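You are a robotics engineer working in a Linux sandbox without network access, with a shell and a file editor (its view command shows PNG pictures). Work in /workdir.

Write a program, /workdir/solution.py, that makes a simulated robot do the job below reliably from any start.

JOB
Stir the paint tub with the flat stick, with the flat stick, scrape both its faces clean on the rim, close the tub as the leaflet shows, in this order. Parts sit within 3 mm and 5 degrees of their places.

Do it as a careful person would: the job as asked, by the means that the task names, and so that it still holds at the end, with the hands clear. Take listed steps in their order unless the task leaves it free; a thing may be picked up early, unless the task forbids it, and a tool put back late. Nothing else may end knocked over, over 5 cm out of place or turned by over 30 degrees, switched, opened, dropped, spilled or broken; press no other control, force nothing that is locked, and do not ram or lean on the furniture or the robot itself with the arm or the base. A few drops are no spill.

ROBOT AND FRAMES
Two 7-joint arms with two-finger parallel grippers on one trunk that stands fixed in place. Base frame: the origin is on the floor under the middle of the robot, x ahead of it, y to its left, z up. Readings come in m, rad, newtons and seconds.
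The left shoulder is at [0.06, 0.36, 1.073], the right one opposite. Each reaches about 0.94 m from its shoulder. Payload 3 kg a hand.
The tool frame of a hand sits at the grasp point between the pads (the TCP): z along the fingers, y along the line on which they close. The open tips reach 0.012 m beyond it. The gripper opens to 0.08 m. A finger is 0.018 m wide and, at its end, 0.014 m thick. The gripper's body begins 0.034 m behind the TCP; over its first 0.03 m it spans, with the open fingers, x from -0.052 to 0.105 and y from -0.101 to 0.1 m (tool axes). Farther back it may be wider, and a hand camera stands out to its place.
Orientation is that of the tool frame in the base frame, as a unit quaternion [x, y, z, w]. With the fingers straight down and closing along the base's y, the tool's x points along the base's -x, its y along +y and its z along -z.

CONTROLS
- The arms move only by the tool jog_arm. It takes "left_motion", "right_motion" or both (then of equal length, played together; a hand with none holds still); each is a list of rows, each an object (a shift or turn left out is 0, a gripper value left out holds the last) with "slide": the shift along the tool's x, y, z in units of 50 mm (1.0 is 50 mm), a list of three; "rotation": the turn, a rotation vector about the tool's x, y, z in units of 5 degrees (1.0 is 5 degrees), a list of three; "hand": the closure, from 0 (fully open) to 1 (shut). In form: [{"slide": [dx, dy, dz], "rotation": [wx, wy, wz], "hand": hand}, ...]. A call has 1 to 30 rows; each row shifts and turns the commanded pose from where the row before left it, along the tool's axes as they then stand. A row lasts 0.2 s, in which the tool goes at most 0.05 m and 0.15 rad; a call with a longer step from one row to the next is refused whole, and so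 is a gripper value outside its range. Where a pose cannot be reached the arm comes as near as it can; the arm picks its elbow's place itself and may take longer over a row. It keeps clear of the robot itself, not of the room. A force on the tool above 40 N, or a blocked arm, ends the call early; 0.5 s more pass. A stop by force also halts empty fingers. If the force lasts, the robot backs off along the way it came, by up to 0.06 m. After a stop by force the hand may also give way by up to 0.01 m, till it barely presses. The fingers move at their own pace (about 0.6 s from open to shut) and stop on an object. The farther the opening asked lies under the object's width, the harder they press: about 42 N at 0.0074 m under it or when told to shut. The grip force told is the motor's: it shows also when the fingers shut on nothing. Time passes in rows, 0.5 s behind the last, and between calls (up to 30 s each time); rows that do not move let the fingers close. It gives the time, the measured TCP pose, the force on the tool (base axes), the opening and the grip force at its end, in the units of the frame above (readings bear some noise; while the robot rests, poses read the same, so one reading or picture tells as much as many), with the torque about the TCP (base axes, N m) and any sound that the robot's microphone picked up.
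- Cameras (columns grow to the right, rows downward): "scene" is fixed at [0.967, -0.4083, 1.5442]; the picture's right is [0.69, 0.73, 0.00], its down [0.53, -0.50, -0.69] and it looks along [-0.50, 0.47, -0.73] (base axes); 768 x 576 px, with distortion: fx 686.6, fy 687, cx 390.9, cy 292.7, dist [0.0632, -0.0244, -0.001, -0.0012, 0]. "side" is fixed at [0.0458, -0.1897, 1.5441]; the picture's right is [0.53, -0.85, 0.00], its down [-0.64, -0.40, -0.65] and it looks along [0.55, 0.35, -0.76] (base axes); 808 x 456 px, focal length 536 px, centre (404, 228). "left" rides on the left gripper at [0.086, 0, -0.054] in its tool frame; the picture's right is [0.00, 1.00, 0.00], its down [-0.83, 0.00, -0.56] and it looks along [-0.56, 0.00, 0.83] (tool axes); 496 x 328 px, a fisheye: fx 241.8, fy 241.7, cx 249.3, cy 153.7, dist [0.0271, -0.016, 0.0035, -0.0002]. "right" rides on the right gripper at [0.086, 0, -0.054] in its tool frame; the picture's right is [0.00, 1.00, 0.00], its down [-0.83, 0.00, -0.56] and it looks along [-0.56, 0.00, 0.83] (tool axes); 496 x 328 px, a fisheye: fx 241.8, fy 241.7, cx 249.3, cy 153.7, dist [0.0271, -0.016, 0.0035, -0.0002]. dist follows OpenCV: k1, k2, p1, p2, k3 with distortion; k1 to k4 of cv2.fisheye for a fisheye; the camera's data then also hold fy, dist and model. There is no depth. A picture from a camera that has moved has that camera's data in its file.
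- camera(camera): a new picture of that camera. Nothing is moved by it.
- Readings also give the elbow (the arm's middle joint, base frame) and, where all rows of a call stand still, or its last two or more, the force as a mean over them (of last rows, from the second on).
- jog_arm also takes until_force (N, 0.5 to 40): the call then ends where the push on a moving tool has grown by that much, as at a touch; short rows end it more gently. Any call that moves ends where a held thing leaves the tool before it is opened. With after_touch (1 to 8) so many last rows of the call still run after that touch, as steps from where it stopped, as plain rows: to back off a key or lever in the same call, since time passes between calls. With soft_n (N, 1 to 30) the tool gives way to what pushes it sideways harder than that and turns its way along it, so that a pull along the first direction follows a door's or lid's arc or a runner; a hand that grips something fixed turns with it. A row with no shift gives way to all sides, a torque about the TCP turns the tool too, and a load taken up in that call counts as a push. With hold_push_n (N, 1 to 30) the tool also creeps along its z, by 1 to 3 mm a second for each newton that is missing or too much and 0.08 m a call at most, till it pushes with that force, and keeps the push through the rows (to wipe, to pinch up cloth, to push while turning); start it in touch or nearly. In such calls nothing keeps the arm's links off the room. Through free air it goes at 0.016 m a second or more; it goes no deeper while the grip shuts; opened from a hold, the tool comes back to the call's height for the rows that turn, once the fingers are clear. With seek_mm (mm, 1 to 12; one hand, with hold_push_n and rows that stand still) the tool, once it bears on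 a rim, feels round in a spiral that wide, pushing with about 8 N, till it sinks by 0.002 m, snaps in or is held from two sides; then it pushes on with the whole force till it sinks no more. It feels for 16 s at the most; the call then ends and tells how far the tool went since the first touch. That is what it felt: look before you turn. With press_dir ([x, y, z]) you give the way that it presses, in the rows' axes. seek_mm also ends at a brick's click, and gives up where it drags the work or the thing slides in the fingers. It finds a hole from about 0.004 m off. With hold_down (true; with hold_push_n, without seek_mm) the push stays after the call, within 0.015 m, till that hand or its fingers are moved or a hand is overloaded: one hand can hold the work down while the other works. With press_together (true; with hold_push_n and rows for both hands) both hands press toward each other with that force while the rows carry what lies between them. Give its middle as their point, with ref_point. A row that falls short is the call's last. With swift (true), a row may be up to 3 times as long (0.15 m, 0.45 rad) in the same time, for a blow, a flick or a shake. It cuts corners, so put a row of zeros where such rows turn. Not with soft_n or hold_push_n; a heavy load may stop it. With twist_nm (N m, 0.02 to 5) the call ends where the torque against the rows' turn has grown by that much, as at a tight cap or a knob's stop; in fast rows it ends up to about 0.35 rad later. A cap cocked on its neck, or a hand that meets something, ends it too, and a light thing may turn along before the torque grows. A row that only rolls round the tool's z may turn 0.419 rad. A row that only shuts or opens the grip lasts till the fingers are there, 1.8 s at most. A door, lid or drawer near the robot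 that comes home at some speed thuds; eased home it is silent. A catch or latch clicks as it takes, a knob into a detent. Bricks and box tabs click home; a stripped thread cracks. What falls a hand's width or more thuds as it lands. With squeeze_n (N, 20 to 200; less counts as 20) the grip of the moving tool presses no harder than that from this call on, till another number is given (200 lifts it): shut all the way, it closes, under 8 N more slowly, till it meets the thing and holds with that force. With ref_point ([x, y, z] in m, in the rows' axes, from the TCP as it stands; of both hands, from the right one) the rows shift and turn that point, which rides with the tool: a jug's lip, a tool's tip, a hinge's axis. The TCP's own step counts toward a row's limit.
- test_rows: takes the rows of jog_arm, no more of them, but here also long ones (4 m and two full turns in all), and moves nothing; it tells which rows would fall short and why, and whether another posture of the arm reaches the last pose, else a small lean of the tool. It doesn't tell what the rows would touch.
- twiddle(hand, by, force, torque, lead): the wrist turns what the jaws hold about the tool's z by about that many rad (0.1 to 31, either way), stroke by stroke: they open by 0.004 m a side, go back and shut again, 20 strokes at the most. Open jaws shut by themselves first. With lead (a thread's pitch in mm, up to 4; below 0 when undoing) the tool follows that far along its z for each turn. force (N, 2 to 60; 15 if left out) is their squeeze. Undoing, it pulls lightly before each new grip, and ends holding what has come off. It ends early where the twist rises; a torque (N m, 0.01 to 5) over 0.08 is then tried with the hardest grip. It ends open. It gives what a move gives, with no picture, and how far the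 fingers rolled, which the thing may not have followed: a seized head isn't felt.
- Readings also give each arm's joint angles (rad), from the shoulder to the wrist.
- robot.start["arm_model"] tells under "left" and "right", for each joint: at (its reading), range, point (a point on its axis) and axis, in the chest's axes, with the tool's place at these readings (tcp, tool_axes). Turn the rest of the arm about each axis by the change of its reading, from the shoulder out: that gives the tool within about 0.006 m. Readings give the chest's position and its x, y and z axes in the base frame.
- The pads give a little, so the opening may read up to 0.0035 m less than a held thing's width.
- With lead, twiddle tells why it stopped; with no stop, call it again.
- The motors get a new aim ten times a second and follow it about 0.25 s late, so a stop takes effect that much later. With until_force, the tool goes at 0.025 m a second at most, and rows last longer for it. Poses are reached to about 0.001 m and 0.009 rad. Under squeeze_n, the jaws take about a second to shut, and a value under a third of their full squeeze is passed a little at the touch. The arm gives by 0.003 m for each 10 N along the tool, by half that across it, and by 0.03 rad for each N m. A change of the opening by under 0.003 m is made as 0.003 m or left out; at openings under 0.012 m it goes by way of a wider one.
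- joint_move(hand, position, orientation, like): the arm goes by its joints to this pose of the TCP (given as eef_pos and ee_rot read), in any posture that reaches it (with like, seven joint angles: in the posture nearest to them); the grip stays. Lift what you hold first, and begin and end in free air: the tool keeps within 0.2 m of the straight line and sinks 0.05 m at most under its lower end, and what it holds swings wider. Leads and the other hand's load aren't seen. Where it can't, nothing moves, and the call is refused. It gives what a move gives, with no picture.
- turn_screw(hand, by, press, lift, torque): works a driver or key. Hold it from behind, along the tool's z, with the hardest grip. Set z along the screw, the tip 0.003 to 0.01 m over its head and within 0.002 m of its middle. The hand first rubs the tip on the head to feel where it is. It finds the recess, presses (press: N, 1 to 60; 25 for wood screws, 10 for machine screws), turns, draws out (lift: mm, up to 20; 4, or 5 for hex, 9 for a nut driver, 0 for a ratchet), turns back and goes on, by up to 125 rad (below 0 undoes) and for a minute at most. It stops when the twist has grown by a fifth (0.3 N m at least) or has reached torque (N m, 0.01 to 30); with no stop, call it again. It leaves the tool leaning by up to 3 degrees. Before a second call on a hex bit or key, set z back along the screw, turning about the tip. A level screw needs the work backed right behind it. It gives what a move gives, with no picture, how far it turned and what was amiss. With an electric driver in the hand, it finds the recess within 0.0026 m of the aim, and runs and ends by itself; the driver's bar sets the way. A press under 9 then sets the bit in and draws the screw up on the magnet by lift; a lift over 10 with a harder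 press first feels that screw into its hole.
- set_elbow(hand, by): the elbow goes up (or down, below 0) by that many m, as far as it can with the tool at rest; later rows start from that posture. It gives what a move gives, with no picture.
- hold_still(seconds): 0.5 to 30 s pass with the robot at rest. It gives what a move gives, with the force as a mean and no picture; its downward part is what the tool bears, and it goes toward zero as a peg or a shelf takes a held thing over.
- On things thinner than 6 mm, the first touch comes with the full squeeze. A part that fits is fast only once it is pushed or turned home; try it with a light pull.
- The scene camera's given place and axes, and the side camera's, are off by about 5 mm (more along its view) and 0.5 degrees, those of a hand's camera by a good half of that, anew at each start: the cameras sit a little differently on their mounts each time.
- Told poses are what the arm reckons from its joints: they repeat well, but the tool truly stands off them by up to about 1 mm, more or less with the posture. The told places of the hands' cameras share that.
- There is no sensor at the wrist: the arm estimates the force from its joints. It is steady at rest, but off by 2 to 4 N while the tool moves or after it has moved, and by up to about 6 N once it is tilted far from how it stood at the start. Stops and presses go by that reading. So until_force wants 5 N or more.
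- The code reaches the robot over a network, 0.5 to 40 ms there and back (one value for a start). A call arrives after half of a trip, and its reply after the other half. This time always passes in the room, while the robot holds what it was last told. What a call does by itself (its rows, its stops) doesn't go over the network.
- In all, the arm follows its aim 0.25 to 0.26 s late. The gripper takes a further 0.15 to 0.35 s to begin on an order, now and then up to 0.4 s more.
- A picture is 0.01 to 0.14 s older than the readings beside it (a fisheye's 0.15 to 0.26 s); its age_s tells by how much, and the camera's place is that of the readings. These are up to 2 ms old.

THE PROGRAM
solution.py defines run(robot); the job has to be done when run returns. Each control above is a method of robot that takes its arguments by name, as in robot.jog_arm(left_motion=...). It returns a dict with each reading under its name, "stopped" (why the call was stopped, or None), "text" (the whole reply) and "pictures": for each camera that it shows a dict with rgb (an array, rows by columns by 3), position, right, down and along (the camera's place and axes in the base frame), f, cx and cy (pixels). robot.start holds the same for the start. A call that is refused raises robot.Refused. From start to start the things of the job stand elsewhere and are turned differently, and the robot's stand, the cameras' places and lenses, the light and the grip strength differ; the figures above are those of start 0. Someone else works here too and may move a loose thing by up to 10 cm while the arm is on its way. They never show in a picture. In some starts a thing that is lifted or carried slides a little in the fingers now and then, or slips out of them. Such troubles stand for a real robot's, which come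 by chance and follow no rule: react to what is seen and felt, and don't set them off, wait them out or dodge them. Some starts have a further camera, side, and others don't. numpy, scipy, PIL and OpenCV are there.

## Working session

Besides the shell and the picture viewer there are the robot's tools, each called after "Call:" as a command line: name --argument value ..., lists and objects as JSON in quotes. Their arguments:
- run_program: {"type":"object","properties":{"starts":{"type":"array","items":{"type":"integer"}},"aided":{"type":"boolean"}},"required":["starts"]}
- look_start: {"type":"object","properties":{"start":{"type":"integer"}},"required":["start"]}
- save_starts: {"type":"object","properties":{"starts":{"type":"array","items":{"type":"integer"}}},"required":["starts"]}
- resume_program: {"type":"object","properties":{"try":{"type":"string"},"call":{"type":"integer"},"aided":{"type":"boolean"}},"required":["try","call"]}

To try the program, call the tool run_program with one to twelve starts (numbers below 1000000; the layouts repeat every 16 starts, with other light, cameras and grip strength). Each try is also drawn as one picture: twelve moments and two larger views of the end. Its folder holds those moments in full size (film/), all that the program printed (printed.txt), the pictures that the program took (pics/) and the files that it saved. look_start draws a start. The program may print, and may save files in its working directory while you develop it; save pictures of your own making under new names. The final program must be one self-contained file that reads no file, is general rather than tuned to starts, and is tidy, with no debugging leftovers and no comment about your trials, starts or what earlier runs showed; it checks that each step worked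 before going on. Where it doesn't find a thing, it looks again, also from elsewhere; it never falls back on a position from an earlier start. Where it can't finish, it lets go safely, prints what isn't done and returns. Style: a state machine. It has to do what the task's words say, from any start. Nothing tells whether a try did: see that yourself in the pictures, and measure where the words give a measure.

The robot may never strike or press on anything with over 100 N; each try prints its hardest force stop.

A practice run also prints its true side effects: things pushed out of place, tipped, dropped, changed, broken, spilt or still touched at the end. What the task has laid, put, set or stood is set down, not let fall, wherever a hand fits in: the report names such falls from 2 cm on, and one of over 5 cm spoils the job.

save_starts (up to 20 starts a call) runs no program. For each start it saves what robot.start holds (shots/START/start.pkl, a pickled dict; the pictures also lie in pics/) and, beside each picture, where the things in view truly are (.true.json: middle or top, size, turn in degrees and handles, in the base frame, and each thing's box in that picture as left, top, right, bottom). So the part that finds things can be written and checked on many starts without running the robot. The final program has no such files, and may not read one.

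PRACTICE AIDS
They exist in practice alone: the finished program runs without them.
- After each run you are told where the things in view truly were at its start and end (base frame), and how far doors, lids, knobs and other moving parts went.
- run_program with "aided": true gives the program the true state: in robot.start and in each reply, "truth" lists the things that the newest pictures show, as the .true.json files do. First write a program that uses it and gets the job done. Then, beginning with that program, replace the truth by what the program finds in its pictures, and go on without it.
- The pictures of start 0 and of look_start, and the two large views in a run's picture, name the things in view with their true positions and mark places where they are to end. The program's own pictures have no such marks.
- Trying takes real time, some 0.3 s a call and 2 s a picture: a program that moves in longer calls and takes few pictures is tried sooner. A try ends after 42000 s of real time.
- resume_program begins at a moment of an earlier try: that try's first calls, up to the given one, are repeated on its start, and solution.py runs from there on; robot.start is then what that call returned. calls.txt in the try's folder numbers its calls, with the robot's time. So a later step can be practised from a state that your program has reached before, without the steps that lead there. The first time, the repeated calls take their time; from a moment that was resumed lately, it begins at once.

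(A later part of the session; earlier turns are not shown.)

View /workdir/my/scenes0.png

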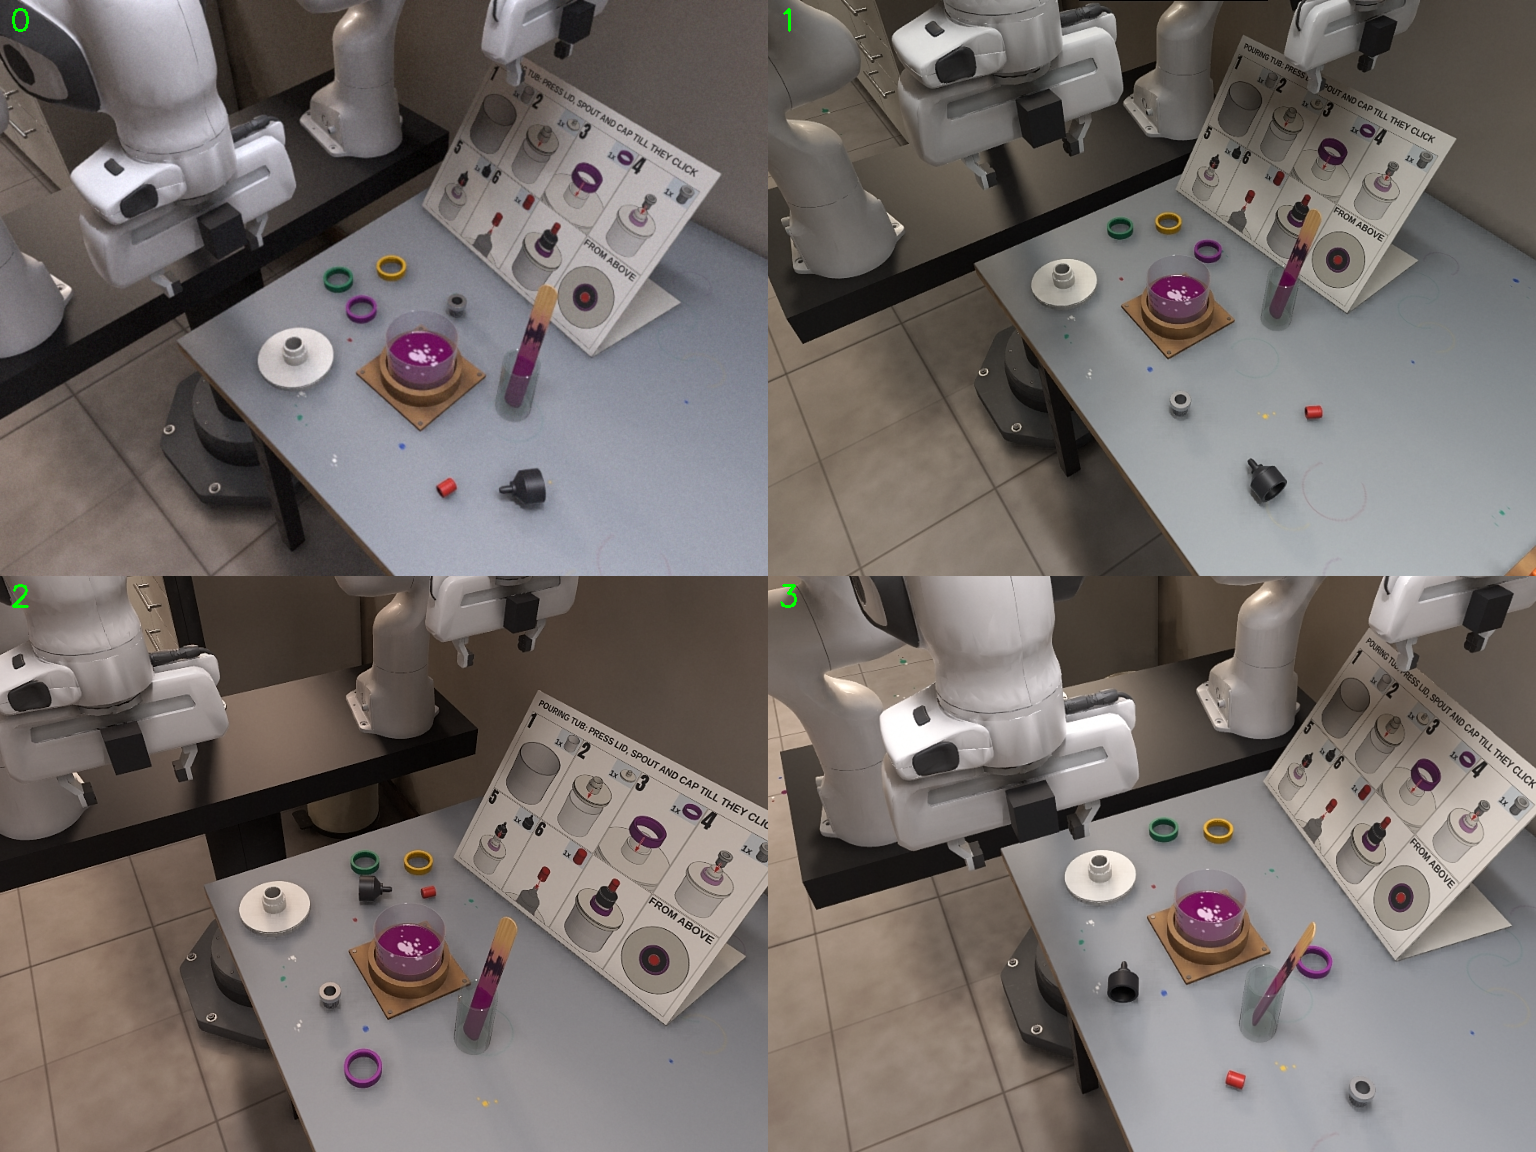

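View /workdir/my/scenes1.png

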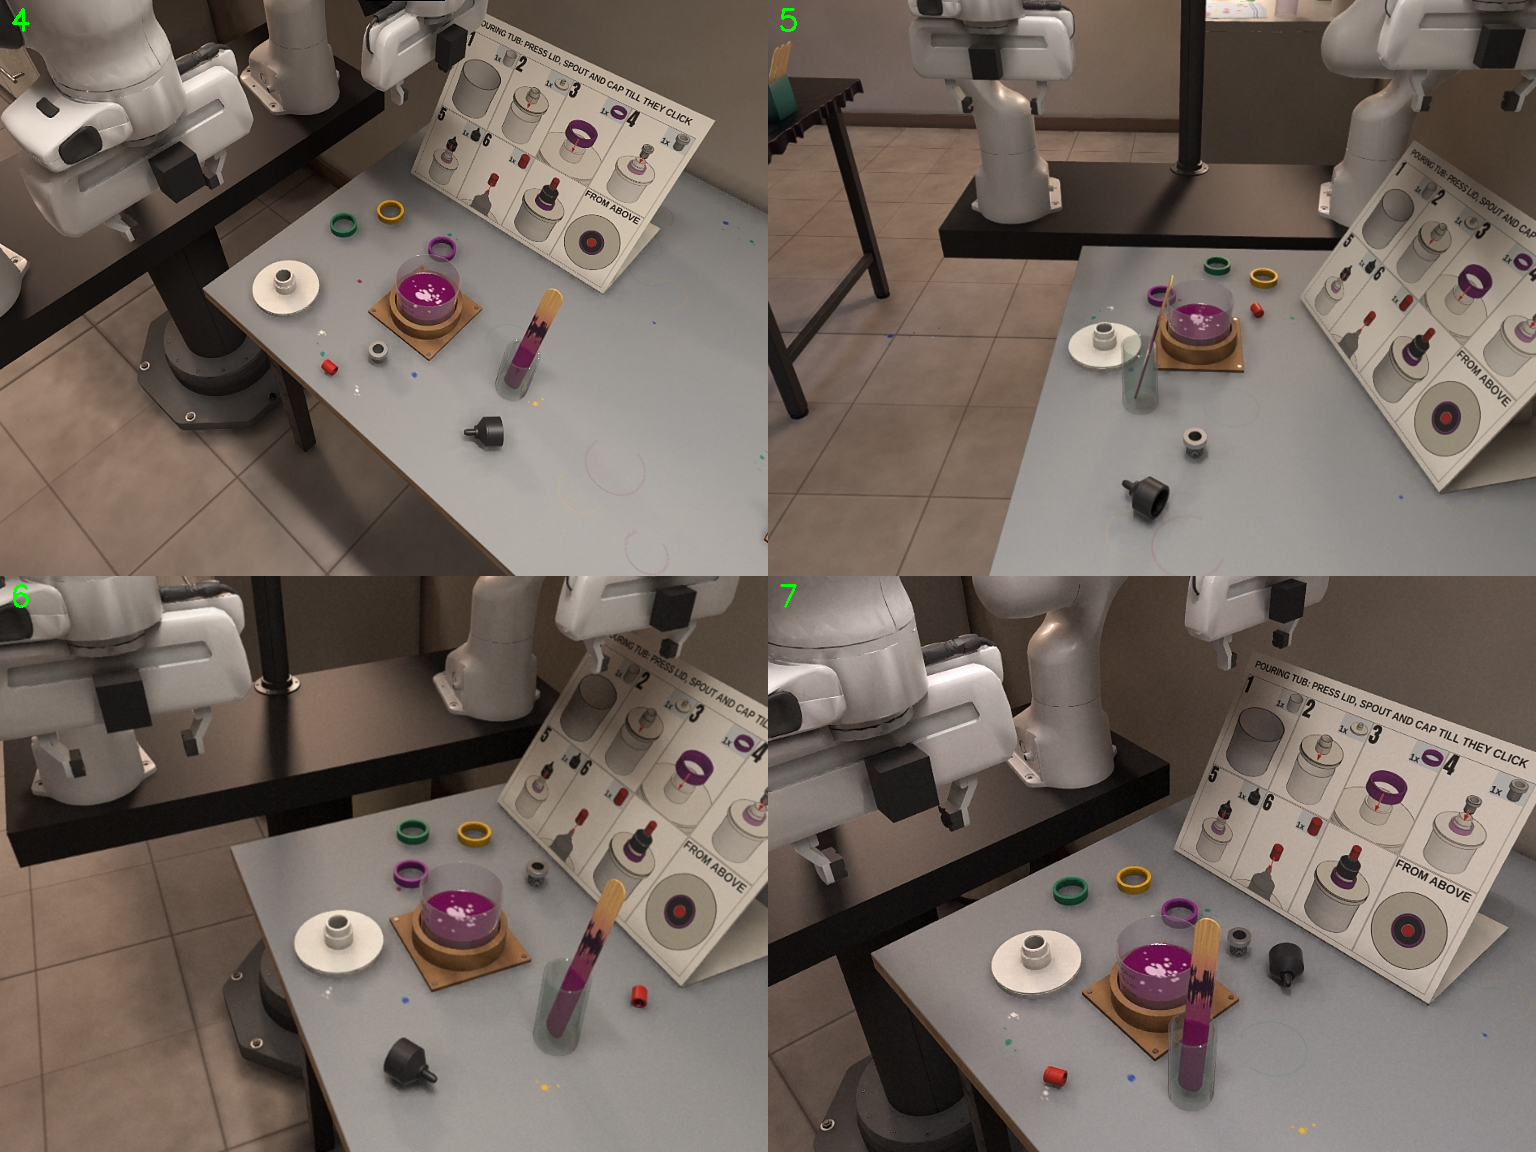

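View /workdir/my/scenes2.png

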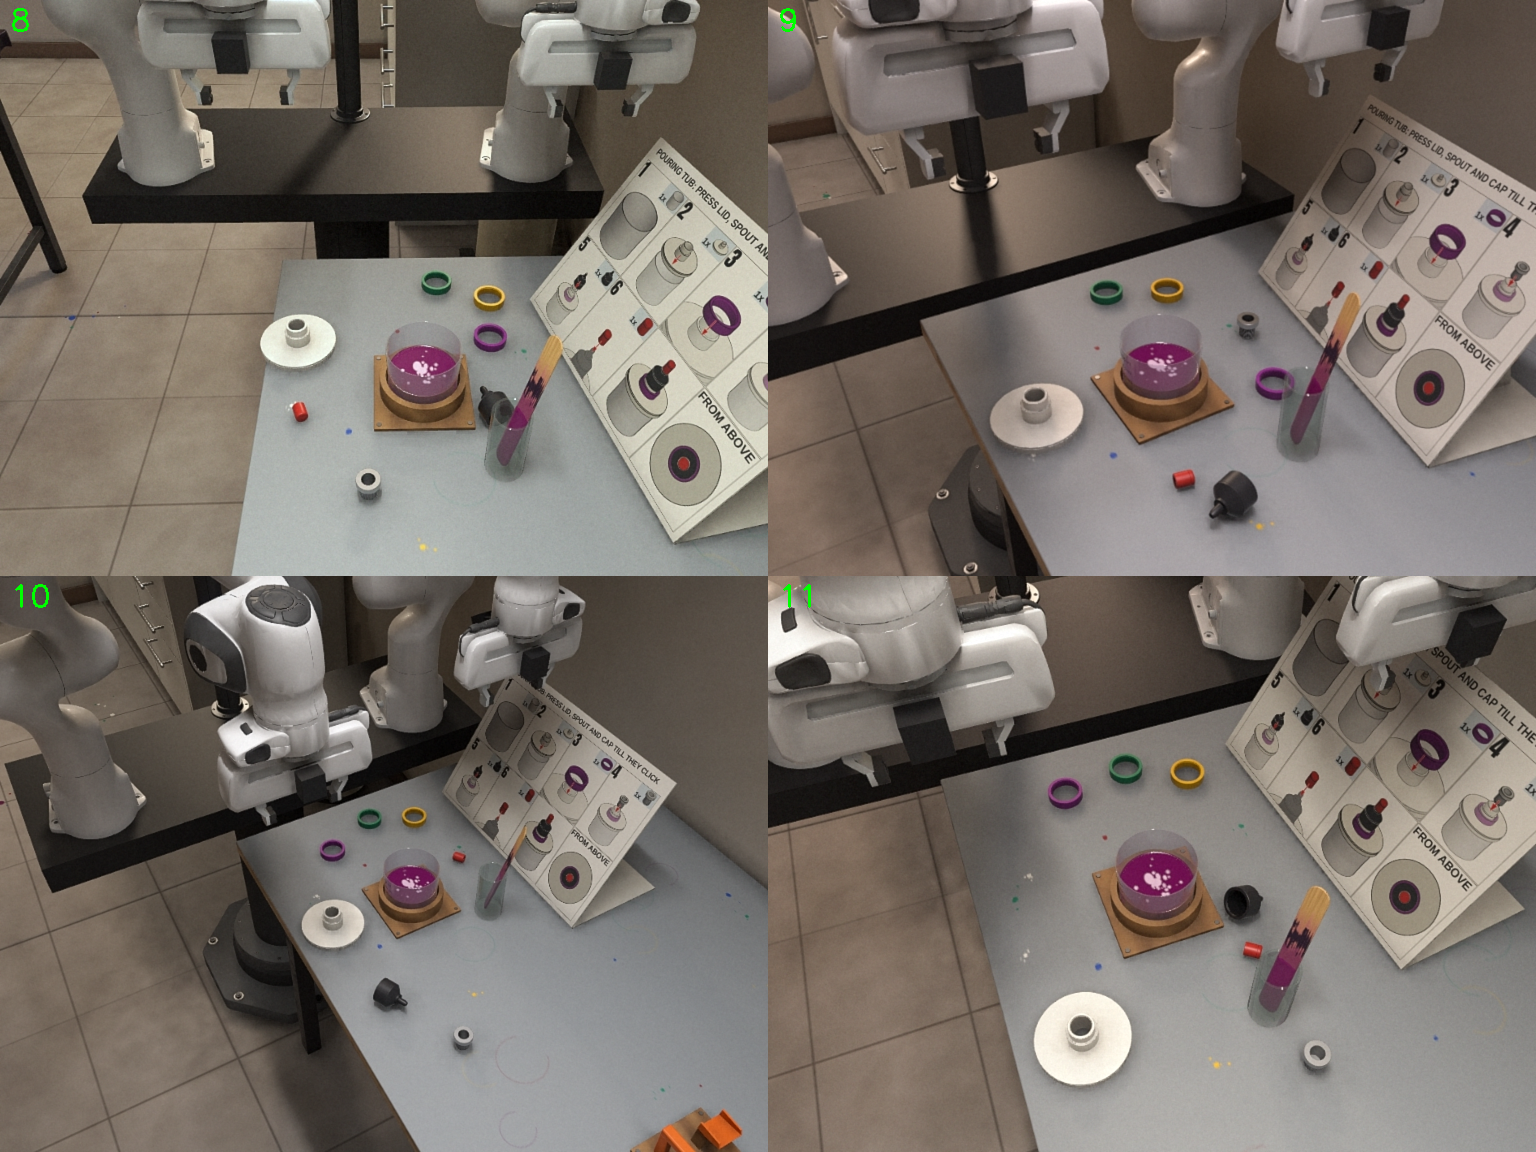

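View /workdir/my/scenes3.png

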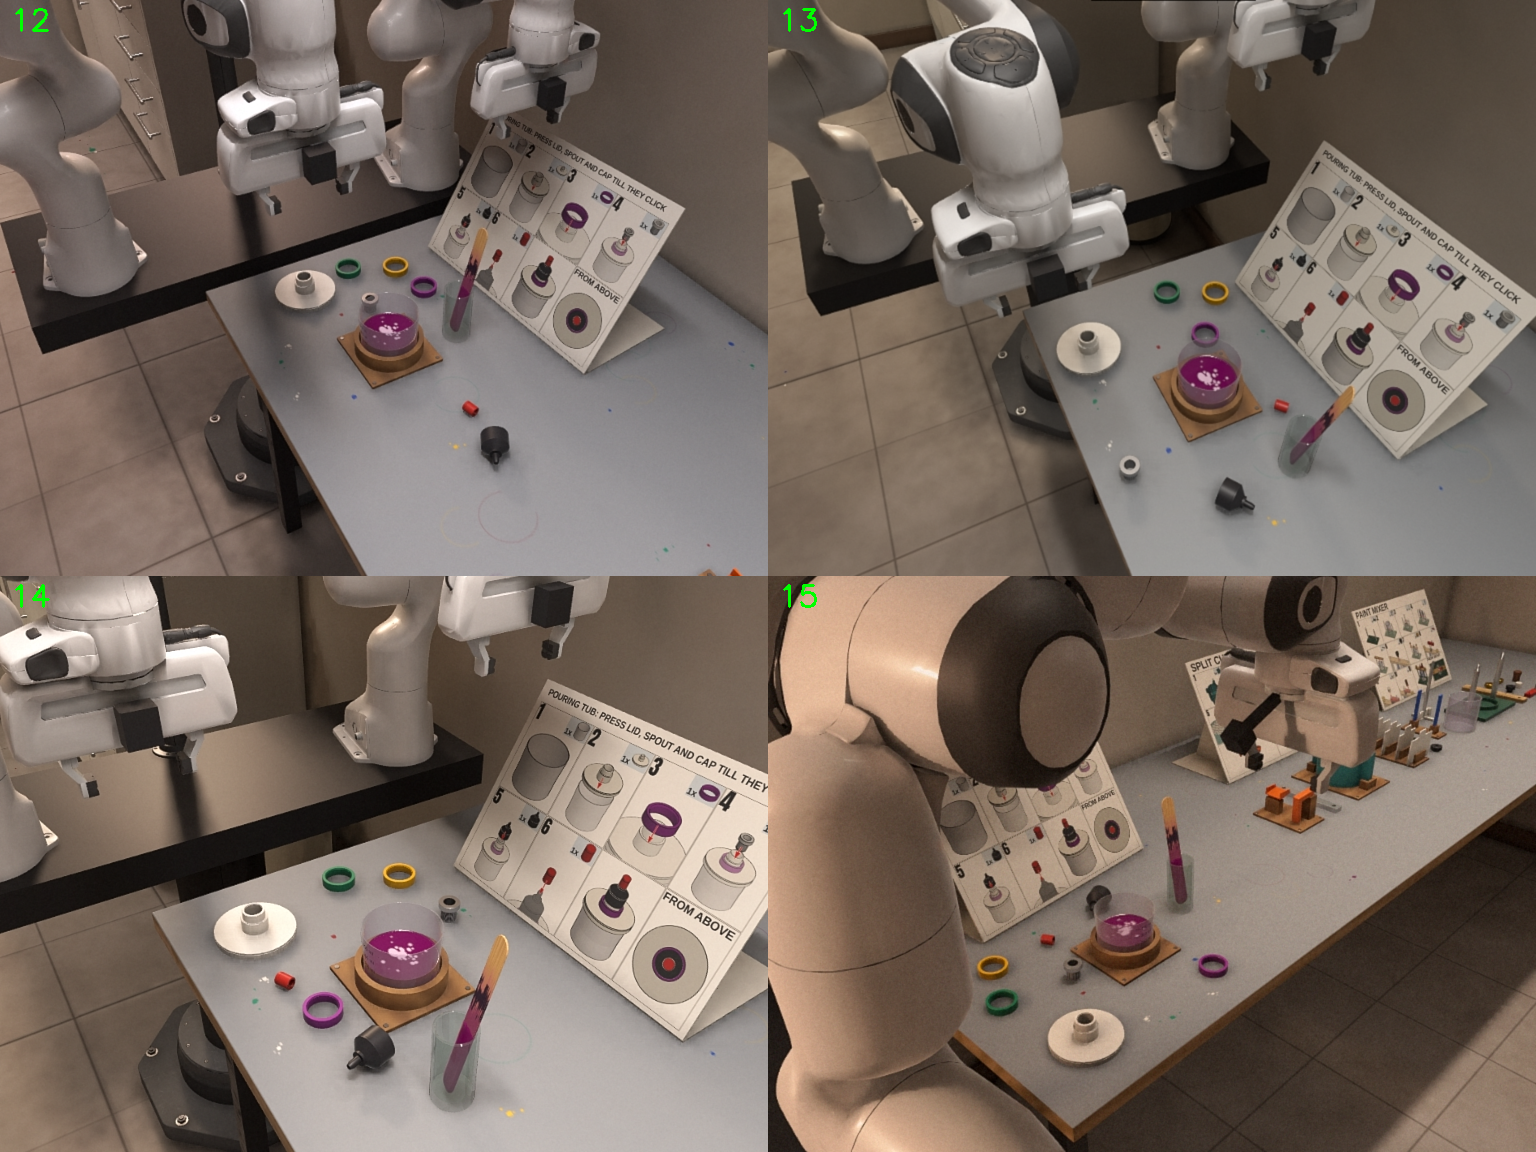

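```bash
cd /workdir; python3 -c "
import json,glob,pickle
T={}
for i in range(16):
    d={}
    for f in glob.glob(f'shots/{i}/pics/*.true.json'):
        for t in json.load(open(f))['things']: d[t['name']]=t
    T[i]=d
names=sorted({n for d in T.values() for n in d})
for n in names:
    print(n)
    for i in range(16):
        t=T[i].get(n)
        if t: print('  ',i,t['centre'],t['size'],t['yaw'],t['tilt'],t['foot_top_z'], {k:v for k,v in t.items() if k not in ('name','centre','size','yaw','tilt','foot_top_z','box')} or '')
for i in range(16):
    s=pickle.load(open(f'shots/{i}/start.pkl','rb'))
    print(i,s['left_eef_pos'],s['right_eef_pos'],s['chest position'],s['pictures']['scene']['position'],s['pictures']['side']['position'],s['pictures']['right']['f'],s['pictures']['right']['rgb'].shape)
" | grep -v '^$' | awk '{print}' | cut -c1-170 > my/truth.txt; grep -c . my/truth.txt; grep -A16 -E '^(flat stick|paint tub|drip glass|spout|sieve|tub lid|purple ring|leaflet)' my/truth.txt | grep -v '^--'; tail -16 my/truth.txt
```

```text
190
drip glass
   0 [0.685, 0.072, 0.79] [0.048, 0.048, 0.1] 10.0 0 [0.74, 0.84] 
   1 [0.61, 0.14, 0.79] [0.048, 0.048, 0.1] 1.0 0 [0.74, 0.84] 
   3 [0.672, 0.007, 0.79] [0.048, 0.048, 0.1] -32.0 0 [0.74, 0.84] 
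   4 [0.793, 0.104, 0.79] [0.048, 0.048, 0.1] 1.0 0 [0.74, 0.84] 
   5 [0.646, -0.062, 0.79] [0.048, 0.048, 0.1] -3.0 0 [0.74, 0.84] 
   6 [0.787, 0.049, 0.79] [0.048, 0.048, 0.1] 6.0 0 [0.74, 0.84] 
   7 [0.68, 0.054, 0.79] [0.048, 0.048, 0.1] 29.0 0 [0.74, 0.84] 
   8 [0.781, 0.212, 0.79] [0.048, 0.048, 0.1] 20.0 0 [0.74, 0.84] 
   9 [0.667, 0.109, 0.79] [0.048, 0.048, 0.1] -15.0 0 [0.74, 0.84] 
   10 [0.648, 0.177, 0.79] [0.048, 0.048, 0.1] -37.0 0 [0.74, 0.84] 
   11 [0.694, 0.089, 0.79] [0.048, 0.048, 0.1] 26.0 0 [0.74, 0.84] 
   12 [0.531, 0.138, 0.79] [0.048, 0.048, 0.1] 1.0 0 [0.74, 0.84] 
   14 [0.785, -0.031, 0.79] [0.048, 0.048, 0.1] -16.0 0 [0.74, 0.84] 
   15 [0.77, 0.043, 0.79] [0.048, 0.048, 0.1] -10.0 0 [0.74, 0.84] 
flat stick
   0 [0.682, 0.089, 0.849] [0.2, 0.025, 0.002] -80.0 76 [0.752, 0.946] 
   1 [0.61, 0.157, 0.849] [0.2, 0.025, 0.002] -89.0 76 [0.752, 0.946] 
   2 [0.797, 0.105, 0.849] [0.2, 0.025, 0.002] -73.0 76 [0.752, 0.946] 
   3 [0.681, 0.022, 0.849] [0.2, 0.025, 0.002] -122.0 76 [0.752, 0.946] 
   4 [0.793, 0.121, 0.849] [0.2, 0.025, 0.002] -89.0 76 [0.752, 0.946] 
   5 [0.647, -0.044, 0.849] [0.2, 0.025, 0.002] -93.0 76 [0.752, 0.946] 
   6 [0.785, 0.066, 0.849] [0.2, 0.025, 0.002] -84.0 76 [0.752, 0.946] 
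   7 [0.672, 0.07, 0.849] [0.2, 0.025, 0.002] -61.0 76 [0.752, 0.946] 
   8 [0.775, 0.229, 0.849] [0.2, 0.025, 0.002] -70.0 76 [0.752, 0.946] 
   9 [0.671, 0.126, 0.849] [0.2, 0.025, 0.002] -105.0 76 [0.752, 0.946] 
   10 [0.658, 0.191, 0.849] [0.2, 0.025, 0.002] -127.0 76 [0.752, 0.946] 
   11 [0.687, 0.104, 0.849] [0.2, 0.025, 0.002] -64.0 76 [0.752, 0.946] 
   12 [0.531, 0.155, 0.849] [0.2, 0.025, 0.002] -89.0 76 [0.752, 0.946] 
   13 [0.832, 0.144, 0.849] [0.2, 0.025, 0.002] -123.0 76 [0.752, 0.946] 
   14 [0.789, -0.014, 0.849] [0.2, 0.025, 0.002] -106.0 76 [0.752, 0.946] 
   15 [0.773, 0.061, 0.849] [0.2, 0.025, 0.002] -100.0 76 [0.752, 0.946] 
leaflet
   0 [0.516, 0.347, 0.873] [0.42, 0.193, 0.265] -9.0 0 [0.74, 1.005] 
   1 [0.451, 0.318, 0.873] [0.42, 0.193, 0.265] 5.0 0 [0.74, 1.005] 
   2 [0.674, 0.381, 0.873] [0.42, 0.193, 0.265] 12.0 0 [0.74, 1.005] 
   3 [0.458, 0.345, 0.873] [0.42, 0.193, 0.265] -5.0 0 [0.74, 1.005] 
   4 [0.591, 0.434, 0.873] [0.42, 0.193, 0.265] 1.0 0 [0.74, 1.005] 
   5 [0.558, 0.335, 0.873] [0.42, 0.193, 0.265] 15.0 0 [0.74, 1.005] 
   6 [0.564, 0.309, 0.873] [0.42, 0.193, 0.265] 2.0 0 [0.74, 1.005] 
   7 [0.563, 0.429, 0.873] [0.42, 0.193, 0.265] 2.0 0 [0.74, 1.005] 
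   8 [0.662, 0.435, 0.873] [0.42, 0.193, 0.265] 12.0 0 [0.74, 1.005] 
   9 [0.57, 0.342, 0.873] [0.42, 0.193, 0.265] -9.0 0 [0.74, 1.005] 
   10 [0.542, 0.373, 0.873] [0.42, 0.193, 0.265] 1.0 0 [0.74, 1.005] 
   11 [0.484, 0.329, 0.873] [0.42, 0.193, 0.265] 7.0 0 [0.74, 1.005] 
   12 [0.496, 0.338, 0.873] [0.42, 0.193, 0.265] 6.0 0 [0.74, 1.005] 
   13 [0.663, 0.347, 0.873] [0.42, 0.193, 0.265] 6.0 0 [0.74, 1.005] 
   14 [0.65, 0.322, 0.873] [0.42, 0.193, 0.265] 2.0 0 [0.74, 1.005] 
   15 [0.656, 0.319, 0.873] [0.42, 0.193, 0.265] 5.0 0 [0.74, 1.005] 
paint tub
   0 [0.56, 0.018, 0.786] [0.1, 0.1, 0.08] 0.0 0 [0.746, 0.826] 
   1 [0.51, 0.018, 0.786] [0.1, 0.1, 0.08] 0.0 0 [0.746, 0.826] 
   2 [0.66, 0.068, 0.786] [0.1, 0.1, 0.08] 0.0 0 [0.746, 0.826] 
   3 [0.51, 0.018, 0.786] [0.1, 0.1, 0.08] 0.0 0 [0.746, 0.826] 
   4 [0.61, 0.118, 0.786] [0.1, 0.1, 0.08] 0.0 0 [0.746, 0.826] 
   5 [0.51, 0.018, 0.786] [0.1, 0.1, 0.08] 0.0 0 [0.746, 0.826] 
   6 [0.61, 0.018, 0.786] [0.1, 0.1, 0.08] 0.0 0 [0.746, 0.826] 
   7 [0.56, 0.118, 0.786] [0.1, 0.1, 0.08] 0.0 0 [0.746, 0.826] 
   8 [0.66, 0.118, 0.786] [0.1, 0.1, 0.08] 0.0 0 [0.746, 0.826] 
   9 [0.51, 0.018, 0.786] [0.1, 0.1, 0.08] 0.0 0 [0.746, 0.826] 
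   10 [0.56, 0.068, 0.786] [0.1, 0.1, 0.08] 0.0 0 [0.746, 0.826] 
   11 [0.51, 0.018, 0.786] [0.1, 0.1, 0.08] 0.0 0 [0.746, 0.826] 
   12 [0.51, 0.018, 0.786] [0.1, 0.1, 0.08] 0.0 0 [0.746, 0.826] 
   13 [0.66, 0.068, 0.786] [0.1, 0.1, 0.08] 0.0 0 [0.746, 0.826] 
   14 [0.61, 0.018, 0.786] [0.1, 0.1, 0.08] 0.0 0 [0.746, 0.826] 
   15 [0.61, 0.018, 0.786] [0.1, 0.1, 0.08] 0.0 0 [0.746, 0.826] 
purple ring
   0 [0.409, 0.037, 0.746] [0.048, 0.048, 0.013] 7.0 0 [0.74, 0.753] 
   1 [0.426, 0.146, 0.746] [0.048, 0.048, 0.013] 44.0 0 [0.74, 0.753] 
   2 [0.779, -0.059, 0.746] [0.048, 0.048, 0.013] 153.0 0 [0.74, 0.753] 
   3 [0.617, 0.128, 0.746] [0.048, 0.048, 0.013] 34.0 0 [0.74, 0.753] 
   4 [0.549, 0.231, 0.746] [0.048, 0.048, 0.013] 130.0 0 [0.74, 0.753] 
   5 [0.389, -0.043, 0.746] [0.048, 0.048, 0.013] 96.0 0 [0.74, 0.753] 
   6 [0.473, 0.012, 0.746] [0.048, 0.048, 0.013] -171.0 0 [0.74, 0.753] 
   7 [0.469, 0.233, 0.746] [0.048, 0.048, 0.013] 56.0 0 [0.74, 0.753] 
   8 [0.562, 0.223, 0.746] [0.048, 0.048, 0.013] 123.0 0 [0.74, 0.753] 
   9 [0.57, 0.148, 0.746] [0.048, 0.048, 0.013] -111.0 0 [0.74, 0.753] 
   10 [0.38, -0.001, 0.746] [0.048, 0.048, 0.013] -44.0 0 [0.74, 0.753] 
   11 [0.301, -0.042, 0.746] [0.048, 0.048, 0.013] -152.0 0 [0.74, 0.753] 
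   12 [0.402, 0.149, 0.746] [0.048, 0.048, 0.013] 20.0 0 [0.74, 0.753] 
   13 [0.554, 0.121, 0.746] [0.048, 0.048, 0.013] -108.0 0 [0.74, 0.753] 
   14 [0.609, -0.091, 0.746] [0.048, 0.048, 0.013] -41.0 0 [0.74, 0.753] 
   15 [0.676, -0.119, 0.746] [0.048, 0.048, 0.013] -98.0 0 [0.74, 0.753] 
sieve
   0 [0.513, 0.142, 0.755] [0.03, 0.03, 0.03] -89.0 0 [0.74, 0.77] 
   1 [0.66, -0.087, 0.755] [0.03, 0.03, 0.03] -91.0 0 [0.74, 0.77] 
   2 [0.667, -0.057, 0.755] [0.03, 0.03, 0.03] -94.0 0 [0.74, 0.77] 
   3 [0.808, 0.065, 0.755] [0.03, 0.03, 0.03] -97.0 0 [0.74, 0.77] 
   4 [0.615, 0.002, 0.755] [0.03, 0.03, 0.03] -155.0 0 [0.74, 0.77] 
   5 [0.735, 0.012, 0.755] [0.03, 0.03, 0.03] 51.0 0 [0.74, 0.77] 
   6 [0.549, 0.163, 0.755] [0.03, 0.03, 0.03] -96.0 0 [0.74, 0.77] 
   7 [0.568, 0.242, 0.755] [0.03, 0.03, 0.03] 176.0 0 [0.74, 0.77] 
   8 [0.817, 0.046, 0.755] [0.03, 0.03, 0.03] -10.0 0 [0.74, 0.77] 
   9 [0.466, 0.178, 0.755] [0.03, 0.03, 0.03] 77.0 0 [0.74, 0.77] 
   10 [0.855, -0.011, 0.755] [0.03, 0.03, 0.03] -138.0 0 [0.74, 0.77] 
   11 [0.77, 0.108, 0.755] [0.03, 0.03, 0.03] 110.0 0 [0.74, 0.77] 
   12 [0.405, 0.037, 0.755] [0.03, 0.03, 0.03] -106.0 0 [0.74, 0.77] 
   13 [0.736, -0.098, 0.755] [0.03, 0.03, 0.03] -30.0 0 [0.74, 0.77] 
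   14 [0.54, 0.14, 0.755] [0.03, 0.03, 0.03] -167.0 0 [0.74, 0.77] 
   15 [0.504, 0.026, 0.755] [0.03, 0.03, 0.03] -6.0 0 [0.74, 0.77] 
spout
   0 [0.774, -0.023, 0.76] [0.041, 0.041, 0.051] -125.0 90 [0.74, 0.781] 
   1 [0.807, -0.066, 0.76] [0.041, 0.041, 0.051] 177.0 90 [0.74, 0.781] 
   2 [0.511, 0.087, 0.76] [0.041, 0.041, 0.051] 61.0 90 [0.74, 0.781] 
   3 [0.543, -0.126, 0.76] [0.041, 0.041, 0.051] 156.0 90 [0.74, 0.781] 
   4 [0.81, 0.01, 0.76] [0.041, 0.041, 0.051] -135.0 90 [0.74, 0.781] 
   5 [0.816, -0.049, 0.76] [0.041, 0.041, 0.051] -123.0 90 [0.74, 0.781] 
   6 [0.778, -0.113, 0.76] [0.041, 0.041, 0.051] 31.0 90 [0.74, 0.781] 
   7 [0.641, 0.248, 0.76] [0.041, 0.041, 0.051] -46.0 90 [0.74, 0.781] 
   8 [0.695, 0.206, 0.76] [0.041, 0.041, 0.051] -159.0 90 [0.74, 0.781] 
   9 [0.707, -0.015, 0.76] [0.041, 0.041, 0.051] -72.0 90 [0.74, 0.781] 
   10 [0.738, -0.067, 0.76] [0.041, 0.041, 0.051] 26.0 90 [0.74, 0.781] 
   11 [0.559, 0.124, 0.756] [0.041, 0.041, 0.051] 87.0 121 [0.723, 0.789] 
   12 [0.78, 0.045, 0.76] [0.041, 0.041, 0.051] -32.0 90 [0.74, 0.781] 
   13 [0.842, 0.02, 0.76] [0.041, 0.041, 0.051] 36.0 90 [0.74, 0.781] 
   14 [0.704, -0.089, 0.76] [0.041, 0.041, 0.051] -75.0 90 [0.74, 0.781] 
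   15 [0.656, 0.142, 0.76] [0.041, 0.041, 0.051] -153.0 90 [0.74, 0.781] 
spout cap
   0 [0.708, -0.084, 0.748] [0.017, 0.017, 0.021] 80.0 90 [0.74, 0.757] 
   1 [0.773, 0.062, 0.748] [0.017, 0.017, 0.021] 60.0 90 [0.74, 0.757] 
   2 [0.545, 0.163, 0.748] [0.017, 0.017, 0.021] -99.0 90 [0.74, 0.757] 
   3 [0.729, -0.057, 0.748] [0.017, 0.017, 0.021] -135.0 90 [0.74, 0.757] 
   4 [0.575, -0.062, 0.748] [0.017, 0.017, 0.021] -178.0 90 [0.74, 0.757] 
   5 [0.428, 0.114, 0.748] [0.017, 0.017, 0.021] 17.0 90 [0.74, 0.757] 
   6 [0.775, 0.164, 0.748] [0.017, 0.017, 0.021] 142.0 90 [0.74, 0.757] 
   7 [0.575, -0.042, 0.748] [0.017, 0.017, 0.021] -149.0 90 [0.74, 0.757] 
   8 [0.698, -0.044, 0.748] [0.017, 0.017, 0.021] 19.0 90 [0.74, 0.757] 
   9 [0.65, -0.033, 0.748] [0.017, 0.017, 0.021] 78.0 90 [0.74, 0.757] 
   10 [0.515, 0.2, 0.748] [0.017, 0.017, 0.021] -147.0 90 [0.74, 0.757] 
   11 [0.622, 0.101, 0.748] [0.017, 0.017, 0.021] 54.0 90 [0.74, 0.757] 
   12 [0.69, 0.062, 0.748] [0.017, 0.017, 0.021] -165.0 90 [0.74, 0.757] 
   13 [0.733, 0.163, 0.748] [0.017, 0.017, 0.021] -138.0 90 [0.74, 0.757] 
   14 [0.541, -0.109, 0.748] [0.017, 0.017, 0.021] -155.0 90 [0.74, 0.757] 
   15 [0.532, 0.128, 0.748] [0.017, 0.017, 0.021] 121.0 90 [0.74, 0.757] 
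tub lid
   0 [0.416, -0.095, 0.76] [0.109, 0.109, 0.041] 171.0 0 [0.74, 0.781] 
   1 [0.349, -0.099, 0.76] [0.109, 0.109, 0.041] -83.0 0 [0.74, 0.781] 
   2 [0.466, -0.066, 0.76] [0.109, 0.109, 0.041] 112.0 0 [0.74, 0.781] 
   3 [0.342, -0.081, 0.76] [0.109, 0.109, 0.041] 127.0 0 [0.74, 0.781] 
   4 [0.415, -0.008, 0.76] [0.109, 0.109, 0.041] -122.0 0 [0.74, 0.781] 
   5 [0.529, -0.123, 0.76] [0.109, 0.109, 0.041] 87.0 0 [0.74, 0.781] 
   6 [0.563, -0.122, 0.76] [0.109, 0.109, 0.041] -63.0 0 [0.74, 0.781] 
   7 [0.42, 0.04, 0.76] [0.109, 0.109, 0.041] 0.0 0 [0.74, 0.781] 
   8 [0.565, -0.058, 0.76] [0.109, 0.109, 0.041] 39.0 0 [0.74, 0.781] 
   9 [0.48, -0.134, 0.76] [0.109, 0.109, 0.041] 92.0 0 [0.74, 0.781] 
   10 [0.547, -0.081, 0.76] [0.109, 0.109, 0.041] -16.0 0 [0.74, 0.781] 
   11 [0.658, -0.124, 0.76] [0.109, 0.109, 0.041] 82.0 0 [0.74, 0.781] 
   12 [0.305, -0.044, 0.76] [0.109, 0.109, 0.041] -1.0 0 [0.74, 0.781] 
   13 [0.497, -0.074, 0.76] [0.109, 0.109, 0.041] 130.0 0 [0.74, 0.781] 
   14 [0.429, -0.098, 0.76] [0.109, 0.109, 0.041] 145.0 0 [0.74, 0.781] 
   15 [0.425, -0.095, 0.76] [0.109, 0.109, 0.041] -127.0 0 [0.74, 0.781] 
0 [0.4972, 0.2825, 1.1007] [0.4827, -0.2064, 1.0654] [0.0, -0.0, 1.073] [ 0.967  -0.4083  1.5442] [ 0.0458 -0.1897  1.5441] 241.8 (328, 496, 3)
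1 [0.529, 0.2706, 1.0885] [0.5533, -0.2015, 1.1557] [0.0, 0.0001, 1.0729] [ 1.061  -0.3999  1.5209] [ 1.618  -0.8094  1.8539] 241.8 (328, 496, 3)
2 [0.5006, 0.2724, 1.1166] [0.5813, -0.2108, 1.1146] [-0.0001, 0.0, 1.0731] [ 1.1953 -0.237   1.5302] [ 1.6975 -0.4502  2.0449] 241.8 (328, 496, 3)
3 [0.5366, 0.2767, 1.1417] [0.6219, -0.2366, 1.1214] [-0.0, -0.0, 1.0729] [ 1.0986 -0.3317  1.5544] [-0.1459 -0.2752  1.9248] 241.8 (328, 496, 3)
4 [0.4904, 0.2255, 1.0658] [0.5057, -0.1649, 1.1393] [-0.0001, 0.0, 1.073] [ 0.9485 -0.3234  1.5729] [-0.0605 -0.2146  1.3536] 241.8 (328, 496, 3)
5 [0.597, 0.2927, 1.1465] [0.4619, -0.2518, 1.0924] [0.0, -0.0001, 1.073] [ 1.3427e+00 -4.0000e-04  1.3766e+00] [ 0.1111 -0.504   1.3764] 241.8 (328, 496, 3)
6 [0.56, 0.2411, 1.0566] [0.6262, -0.3034, 1.0889] [-0.0001, 0.0, 1.0729] [ 1.226  -0.3168  1.4181] [ 1.841  -0.5728  1.7706] 241.8 (328, 496, 3)
7 [0.4459, 0.3701, 1.0666] [0.5658, -0.1387, 1.0979] [-0.0001, 0.0, 1.0727] [ 1.0289 -0.2985  1.4199] [-0.0115 -0.2066  1.4199] 241.8 (328, 496, 3)
8 [0.4761, 0.3337, 1.0667] [0.5284, -0.089, 1.1123] [0.0001, 0.0001, 1.0729] [1.2893 0.0585 1.4633] [ 1.7528 -0.4165  1.9468] 241.8 (328, 496, 3)
9 [0.4961, 0.2735, 1.0933] [0.5707, -0.1733, 1.1319] [0.0001, -0.0002, 1.073] [ 1.1353 -0.3358  1.3801] [ 0.115  -0.1015  1.5808] 241.8 (328, 496, 3)
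10 [0.556, 0.2423, 1.1264] [0.6136, -0.139, 1.1011] [0.0, 0.0002, 1.0729] [ 1.3617 -0.4122  1.7864] [ 0.1161 -0.1784  1.6091] 241.8 (328, 496, 3)
11 [0.5416, 0.2816, 1.0665] [0.5327, -0.182, 1.098] [-0.0001, -0.0001, 1.073] [ 0.9931 -0.1636  1.5378] [ 0.0123 -0.1921  1.473 ] 241.8 (328, 496, 3)
12 [0.4896, 0.2761, 1.0859] [0.5786, -0.1284, 1.1359] [-0.0001, 0.0001, 1.0731] [ 1.326  -0.418   1.6474] [1.0257 0.4161 1.4329] 241.8 (328, 496, 3)
13 [0.4752, 0.2722, 1.1626] [0.6546, -0.1593, 1.0852] [-0.0001, -0.0, 1.073] [ 1.1527 -0.2439  1.6163] [ 0.1443 -0.2482  1.6162] 241.8 (328, 496, 3)
14 [0.5769, 0.1875, 1.114] [0.5163, -0.2254, 1.0572] [-0.0, 0.0001, 1.0731] [ 1.2023 -0.3743  1.4038] [ 1.7508 -0.658   1.8296] 241.8 (328, 496, 3)
15 [0.6263, 0.295, 1.1073] [0.6067, -0.2721, 1.159] [-0.0001, 0.0001, 1.0729] [-0.0919 -0.7473  1.5181] [ 1.16   -0.1896  1.4826] 241.8 (328, 496, 3)
```

```bash
cd /workdir; python3 -c "
import cv2,numpy as np,pickle
s=pickle.load(open(f'shots/7/start.pkl','rb'))
im=np.ascontiguousarray(s['pictures']['scene']['rgb'][:,:,::-1])
src=np.float32([[483,72],[779,165],[662,425],[405,275]])
dst=np.float32([[0,0],[1260,0],[1260,900],[0,900]])
cv2.imwrite('my/leaf.png',cv2.warpPerspective(im,cv2.getPerspectiveTransform(src,dst),(1260,900),flags=cv2.INTER_CUBIC))
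"
```

```text
(no output)
```

View /workdir/my/leaf.png

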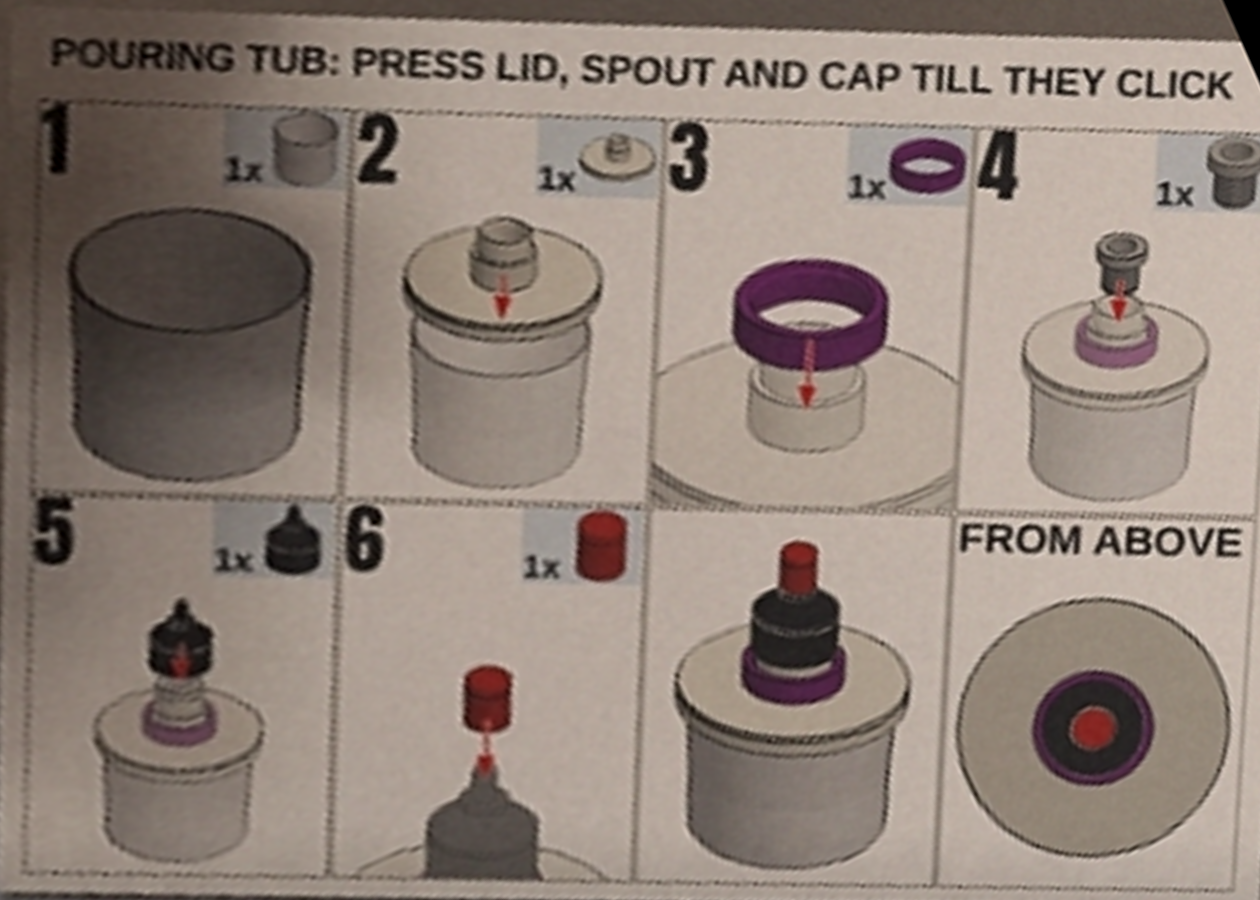

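Call:
look_start --start 11

```text
time_s: 0.0
left_eef_pos: [0.5416, 0.2816, 1.0665]
left_ee_rot: [0.0, 1.0, 0.0, -0.001]
left_force: [0.0, 0.0, 0.0]
left_moment: [0.0, 0.0, 0.0]
left_width: 0.08
left_grasp_force: 0.1
left_joint angles: [0.096, -0.171, 0.063, 2.276, 0.012, 1.038, 0.152]
left_elbow: [0.0869, 0.3519, 1.3979]
right_eef_pos: [0.5327, -0.182, 1.098]
right_ee_rot: [-0.001, 1.0, 0.0, 0.0]
right_force: [0.0, 0.0, 0.0]
right_moment: [0.0, 0.0, 0.0]
right_width: 0.08
right_grasp_force: 0.1
right_joint angles: [0.26, -0.148, 0.096, 2.168, 0.014, 1.121, 0.347]
right_elbow: [0.092, -0.343, 1.3979]
chest position: [-0.0001, -0.0001, 1.073]
chest axes: [[1.0, -0.0002, 0.0], [0.0002, 1.0, 0.0], [0.0, 0.0, 1.0]]
pictures: runs/002_start11/pics/000_scene.png, runs/002_start11/pics/000_right.png, runs/002_start11/pics/000_left.png, runs/002_start11/pics/000_side.png
```

View /workdir/runs/002_start11/pics/000_scene.png

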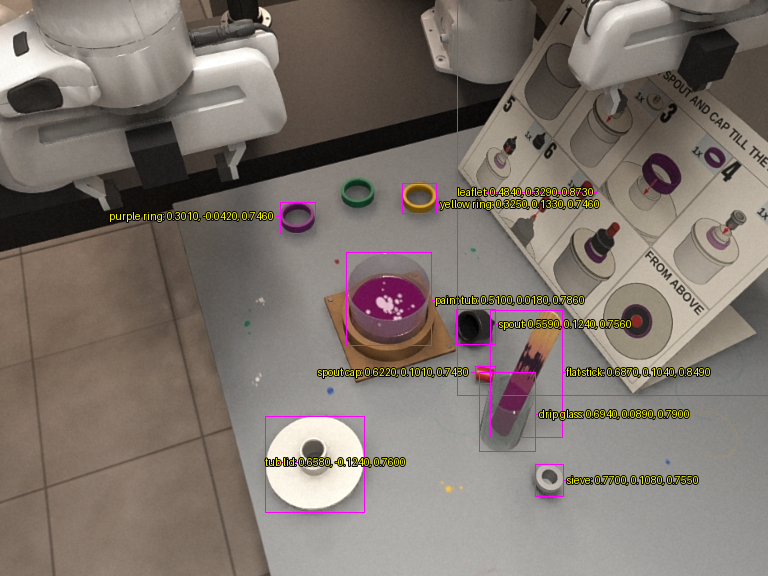

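```bash
cd /workdir; mkdir -p dev; cat > dev/xlib.py <<'EOF'
import math, time, pickle
import numpy as np, cv2
from scipy.spatial.transform import Rotation as Rot
UP=np.array([0,0,1.0])
DOWN_R=np.array([[-1.0,0,0],[0,1,0],[0,0,-1]])
def unit(v): v=np.asarray(v,float); return v/np.linalg.norm(v)
def rv(v): return Rot.from_rotvec(v).as_matrix()
def tool_R(yaw=0,lean=0):
    # yaw about vertical (deg); lean about tool y, positive: fingers swing toward tool +x (camera goes up)
    return rv([0,0,math.radians(yaw)])@DOWN_R@rv([0,math.radians(lean),0])
class H:
    def __init__(s,robot,side):
        s.r=robot; s.side=side; s.last=robot.start
    def upd(s,rep): s.last=rep; return rep
    @property
    def p(s): return np.array(s.last[s.side+'_eef_pos'])
    @property
    def R(s): return Rot.from_quat(s.last[s.side+'_ee_rot']).as_matrix()
    @property
    def F(s): return np.array(s.last[s.side+'_force'])
    @property
    def w(s): return s.last[s.side+'_width']
    def rows(s,way,step=0.03,astep=0.12):
        p,R=s.p,s.R; rows=[]
        for p1,R1 in way:
            p1=np.array(p1,float); R1=R if R1 is None else R1
            w=Rot.from_matrix(R.T@R1).as_rotvec()
            n=max(1,int(math.ceil(max(np.linalg.norm(p1-p)/step,np.linalg.norm(w)/astep))))
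            d=(p1-p)/n
            for i in range(n):
                rows.append({'slide':(R.T@d/0.05).tolist(),'rotation':(w/n/math.radians(5)).tolist()})
                R=R@rv(w/n)
            p=p1
        return rows
    def path(s,way,step=0.03,astep=0.12,hand=None,**kw):
        rows=s.rows(way,step,astep)
        if hand is not None: rows[0]['hand']=hand
        for i in range(0,len(rows),30):
            rep=s.upd(s.r.jog_arm(**{s.side+'_motion':rows[i:i+30]},**kw))
            if rep['stopped']: print('STOP',rep['stopped']); break
        return rep
    def go(s,p,R=None,**kw): return s.path([(p,R)],**kw)
    def jm(s,p,R,**kw):
        return s.upd(s.r.joint_move(hand=s.side,position=list(map(float,p)),orientation=Rot.from_matrix(R).as_quat().tolist(),**kw))
    def grip(s,w,**kw):
        return s.upd(s.r.jog_arm(**{s.side+'_motion':[{'hand':float(1-w/0.08)}]},**kw))
    def pic(s,c=None):
        rep=s.upd(s.r.camera(camera=c or s.side)); return rep['pictures'][c or s.side]
    def st(s,tag=''):
        l=s.last; k=s.side
        print(tag,'t',l['time_s'],'p',s.p,'F',s.F,'M',l[k+'_moment'],'w',s.w,'g',l[k+'_grasp_force'],'stop',l['stopped'], [x for x in l['text'].split('\n') if not x.startswith(('left_','right_','time_s','chest'))])
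def truth(rep):
    t=rep['truth']
    if isinstance(t,dict): t=t['things']
    return {x['name']:x for x in t}
EOF
cat > dev/x1.py <<'EOF'
def run(robot):
    h=H(robot,'right')
    print(type(robot.start['truth']), str(robot.start['truth'])[:600])
    T=truth(robot.start)
    t0=time.time()
    rep=h.go(h.p+[0.02,0.05,0.0]); print(time.time()-t0, list(rep), list(rep.get('pictures',{}))); print(rep['text'])
    t0=time.time(); rep=robot.camera(camera='right'); print(time.time()-t0, list(rep)); print(rep['text'])
    print(robot.test_rows(right_motion=[{'slide':[-10,0,2]}]))
    for name,z in (('tub lid',0.81),('purple ring',0.79),('sieve',0.80),('spout cap',0.79),('spout',0.81),('paint tub',0.86)):
        c=np.array(T[name]['centre'])
        for yaw,lean,dx in ((0,0,0.0),(0,34,0.0)):
            if name in('spout','spout cap') and lean: continue
            R=tool_R(yaw,lean)
            if lean:
                cam=np.array([c[0],c[1],z+0.11]); p=cam-R@np.array([0.086,0,-0.054])
            else: p=np.array([c[0],c[1],z])
            h.go([h.p[0],h.p[1],1.0]); h.go([p[0],p[1],1.0],R); h.go(p,R); h.st(name); print('   err',h.p-p)
            h.pic()
    h.go([h.p[0],h.p[1],1.0])
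EOF
cat dev/xlib.py dev/x1.py > solution.py
```

```text
(no output)
```

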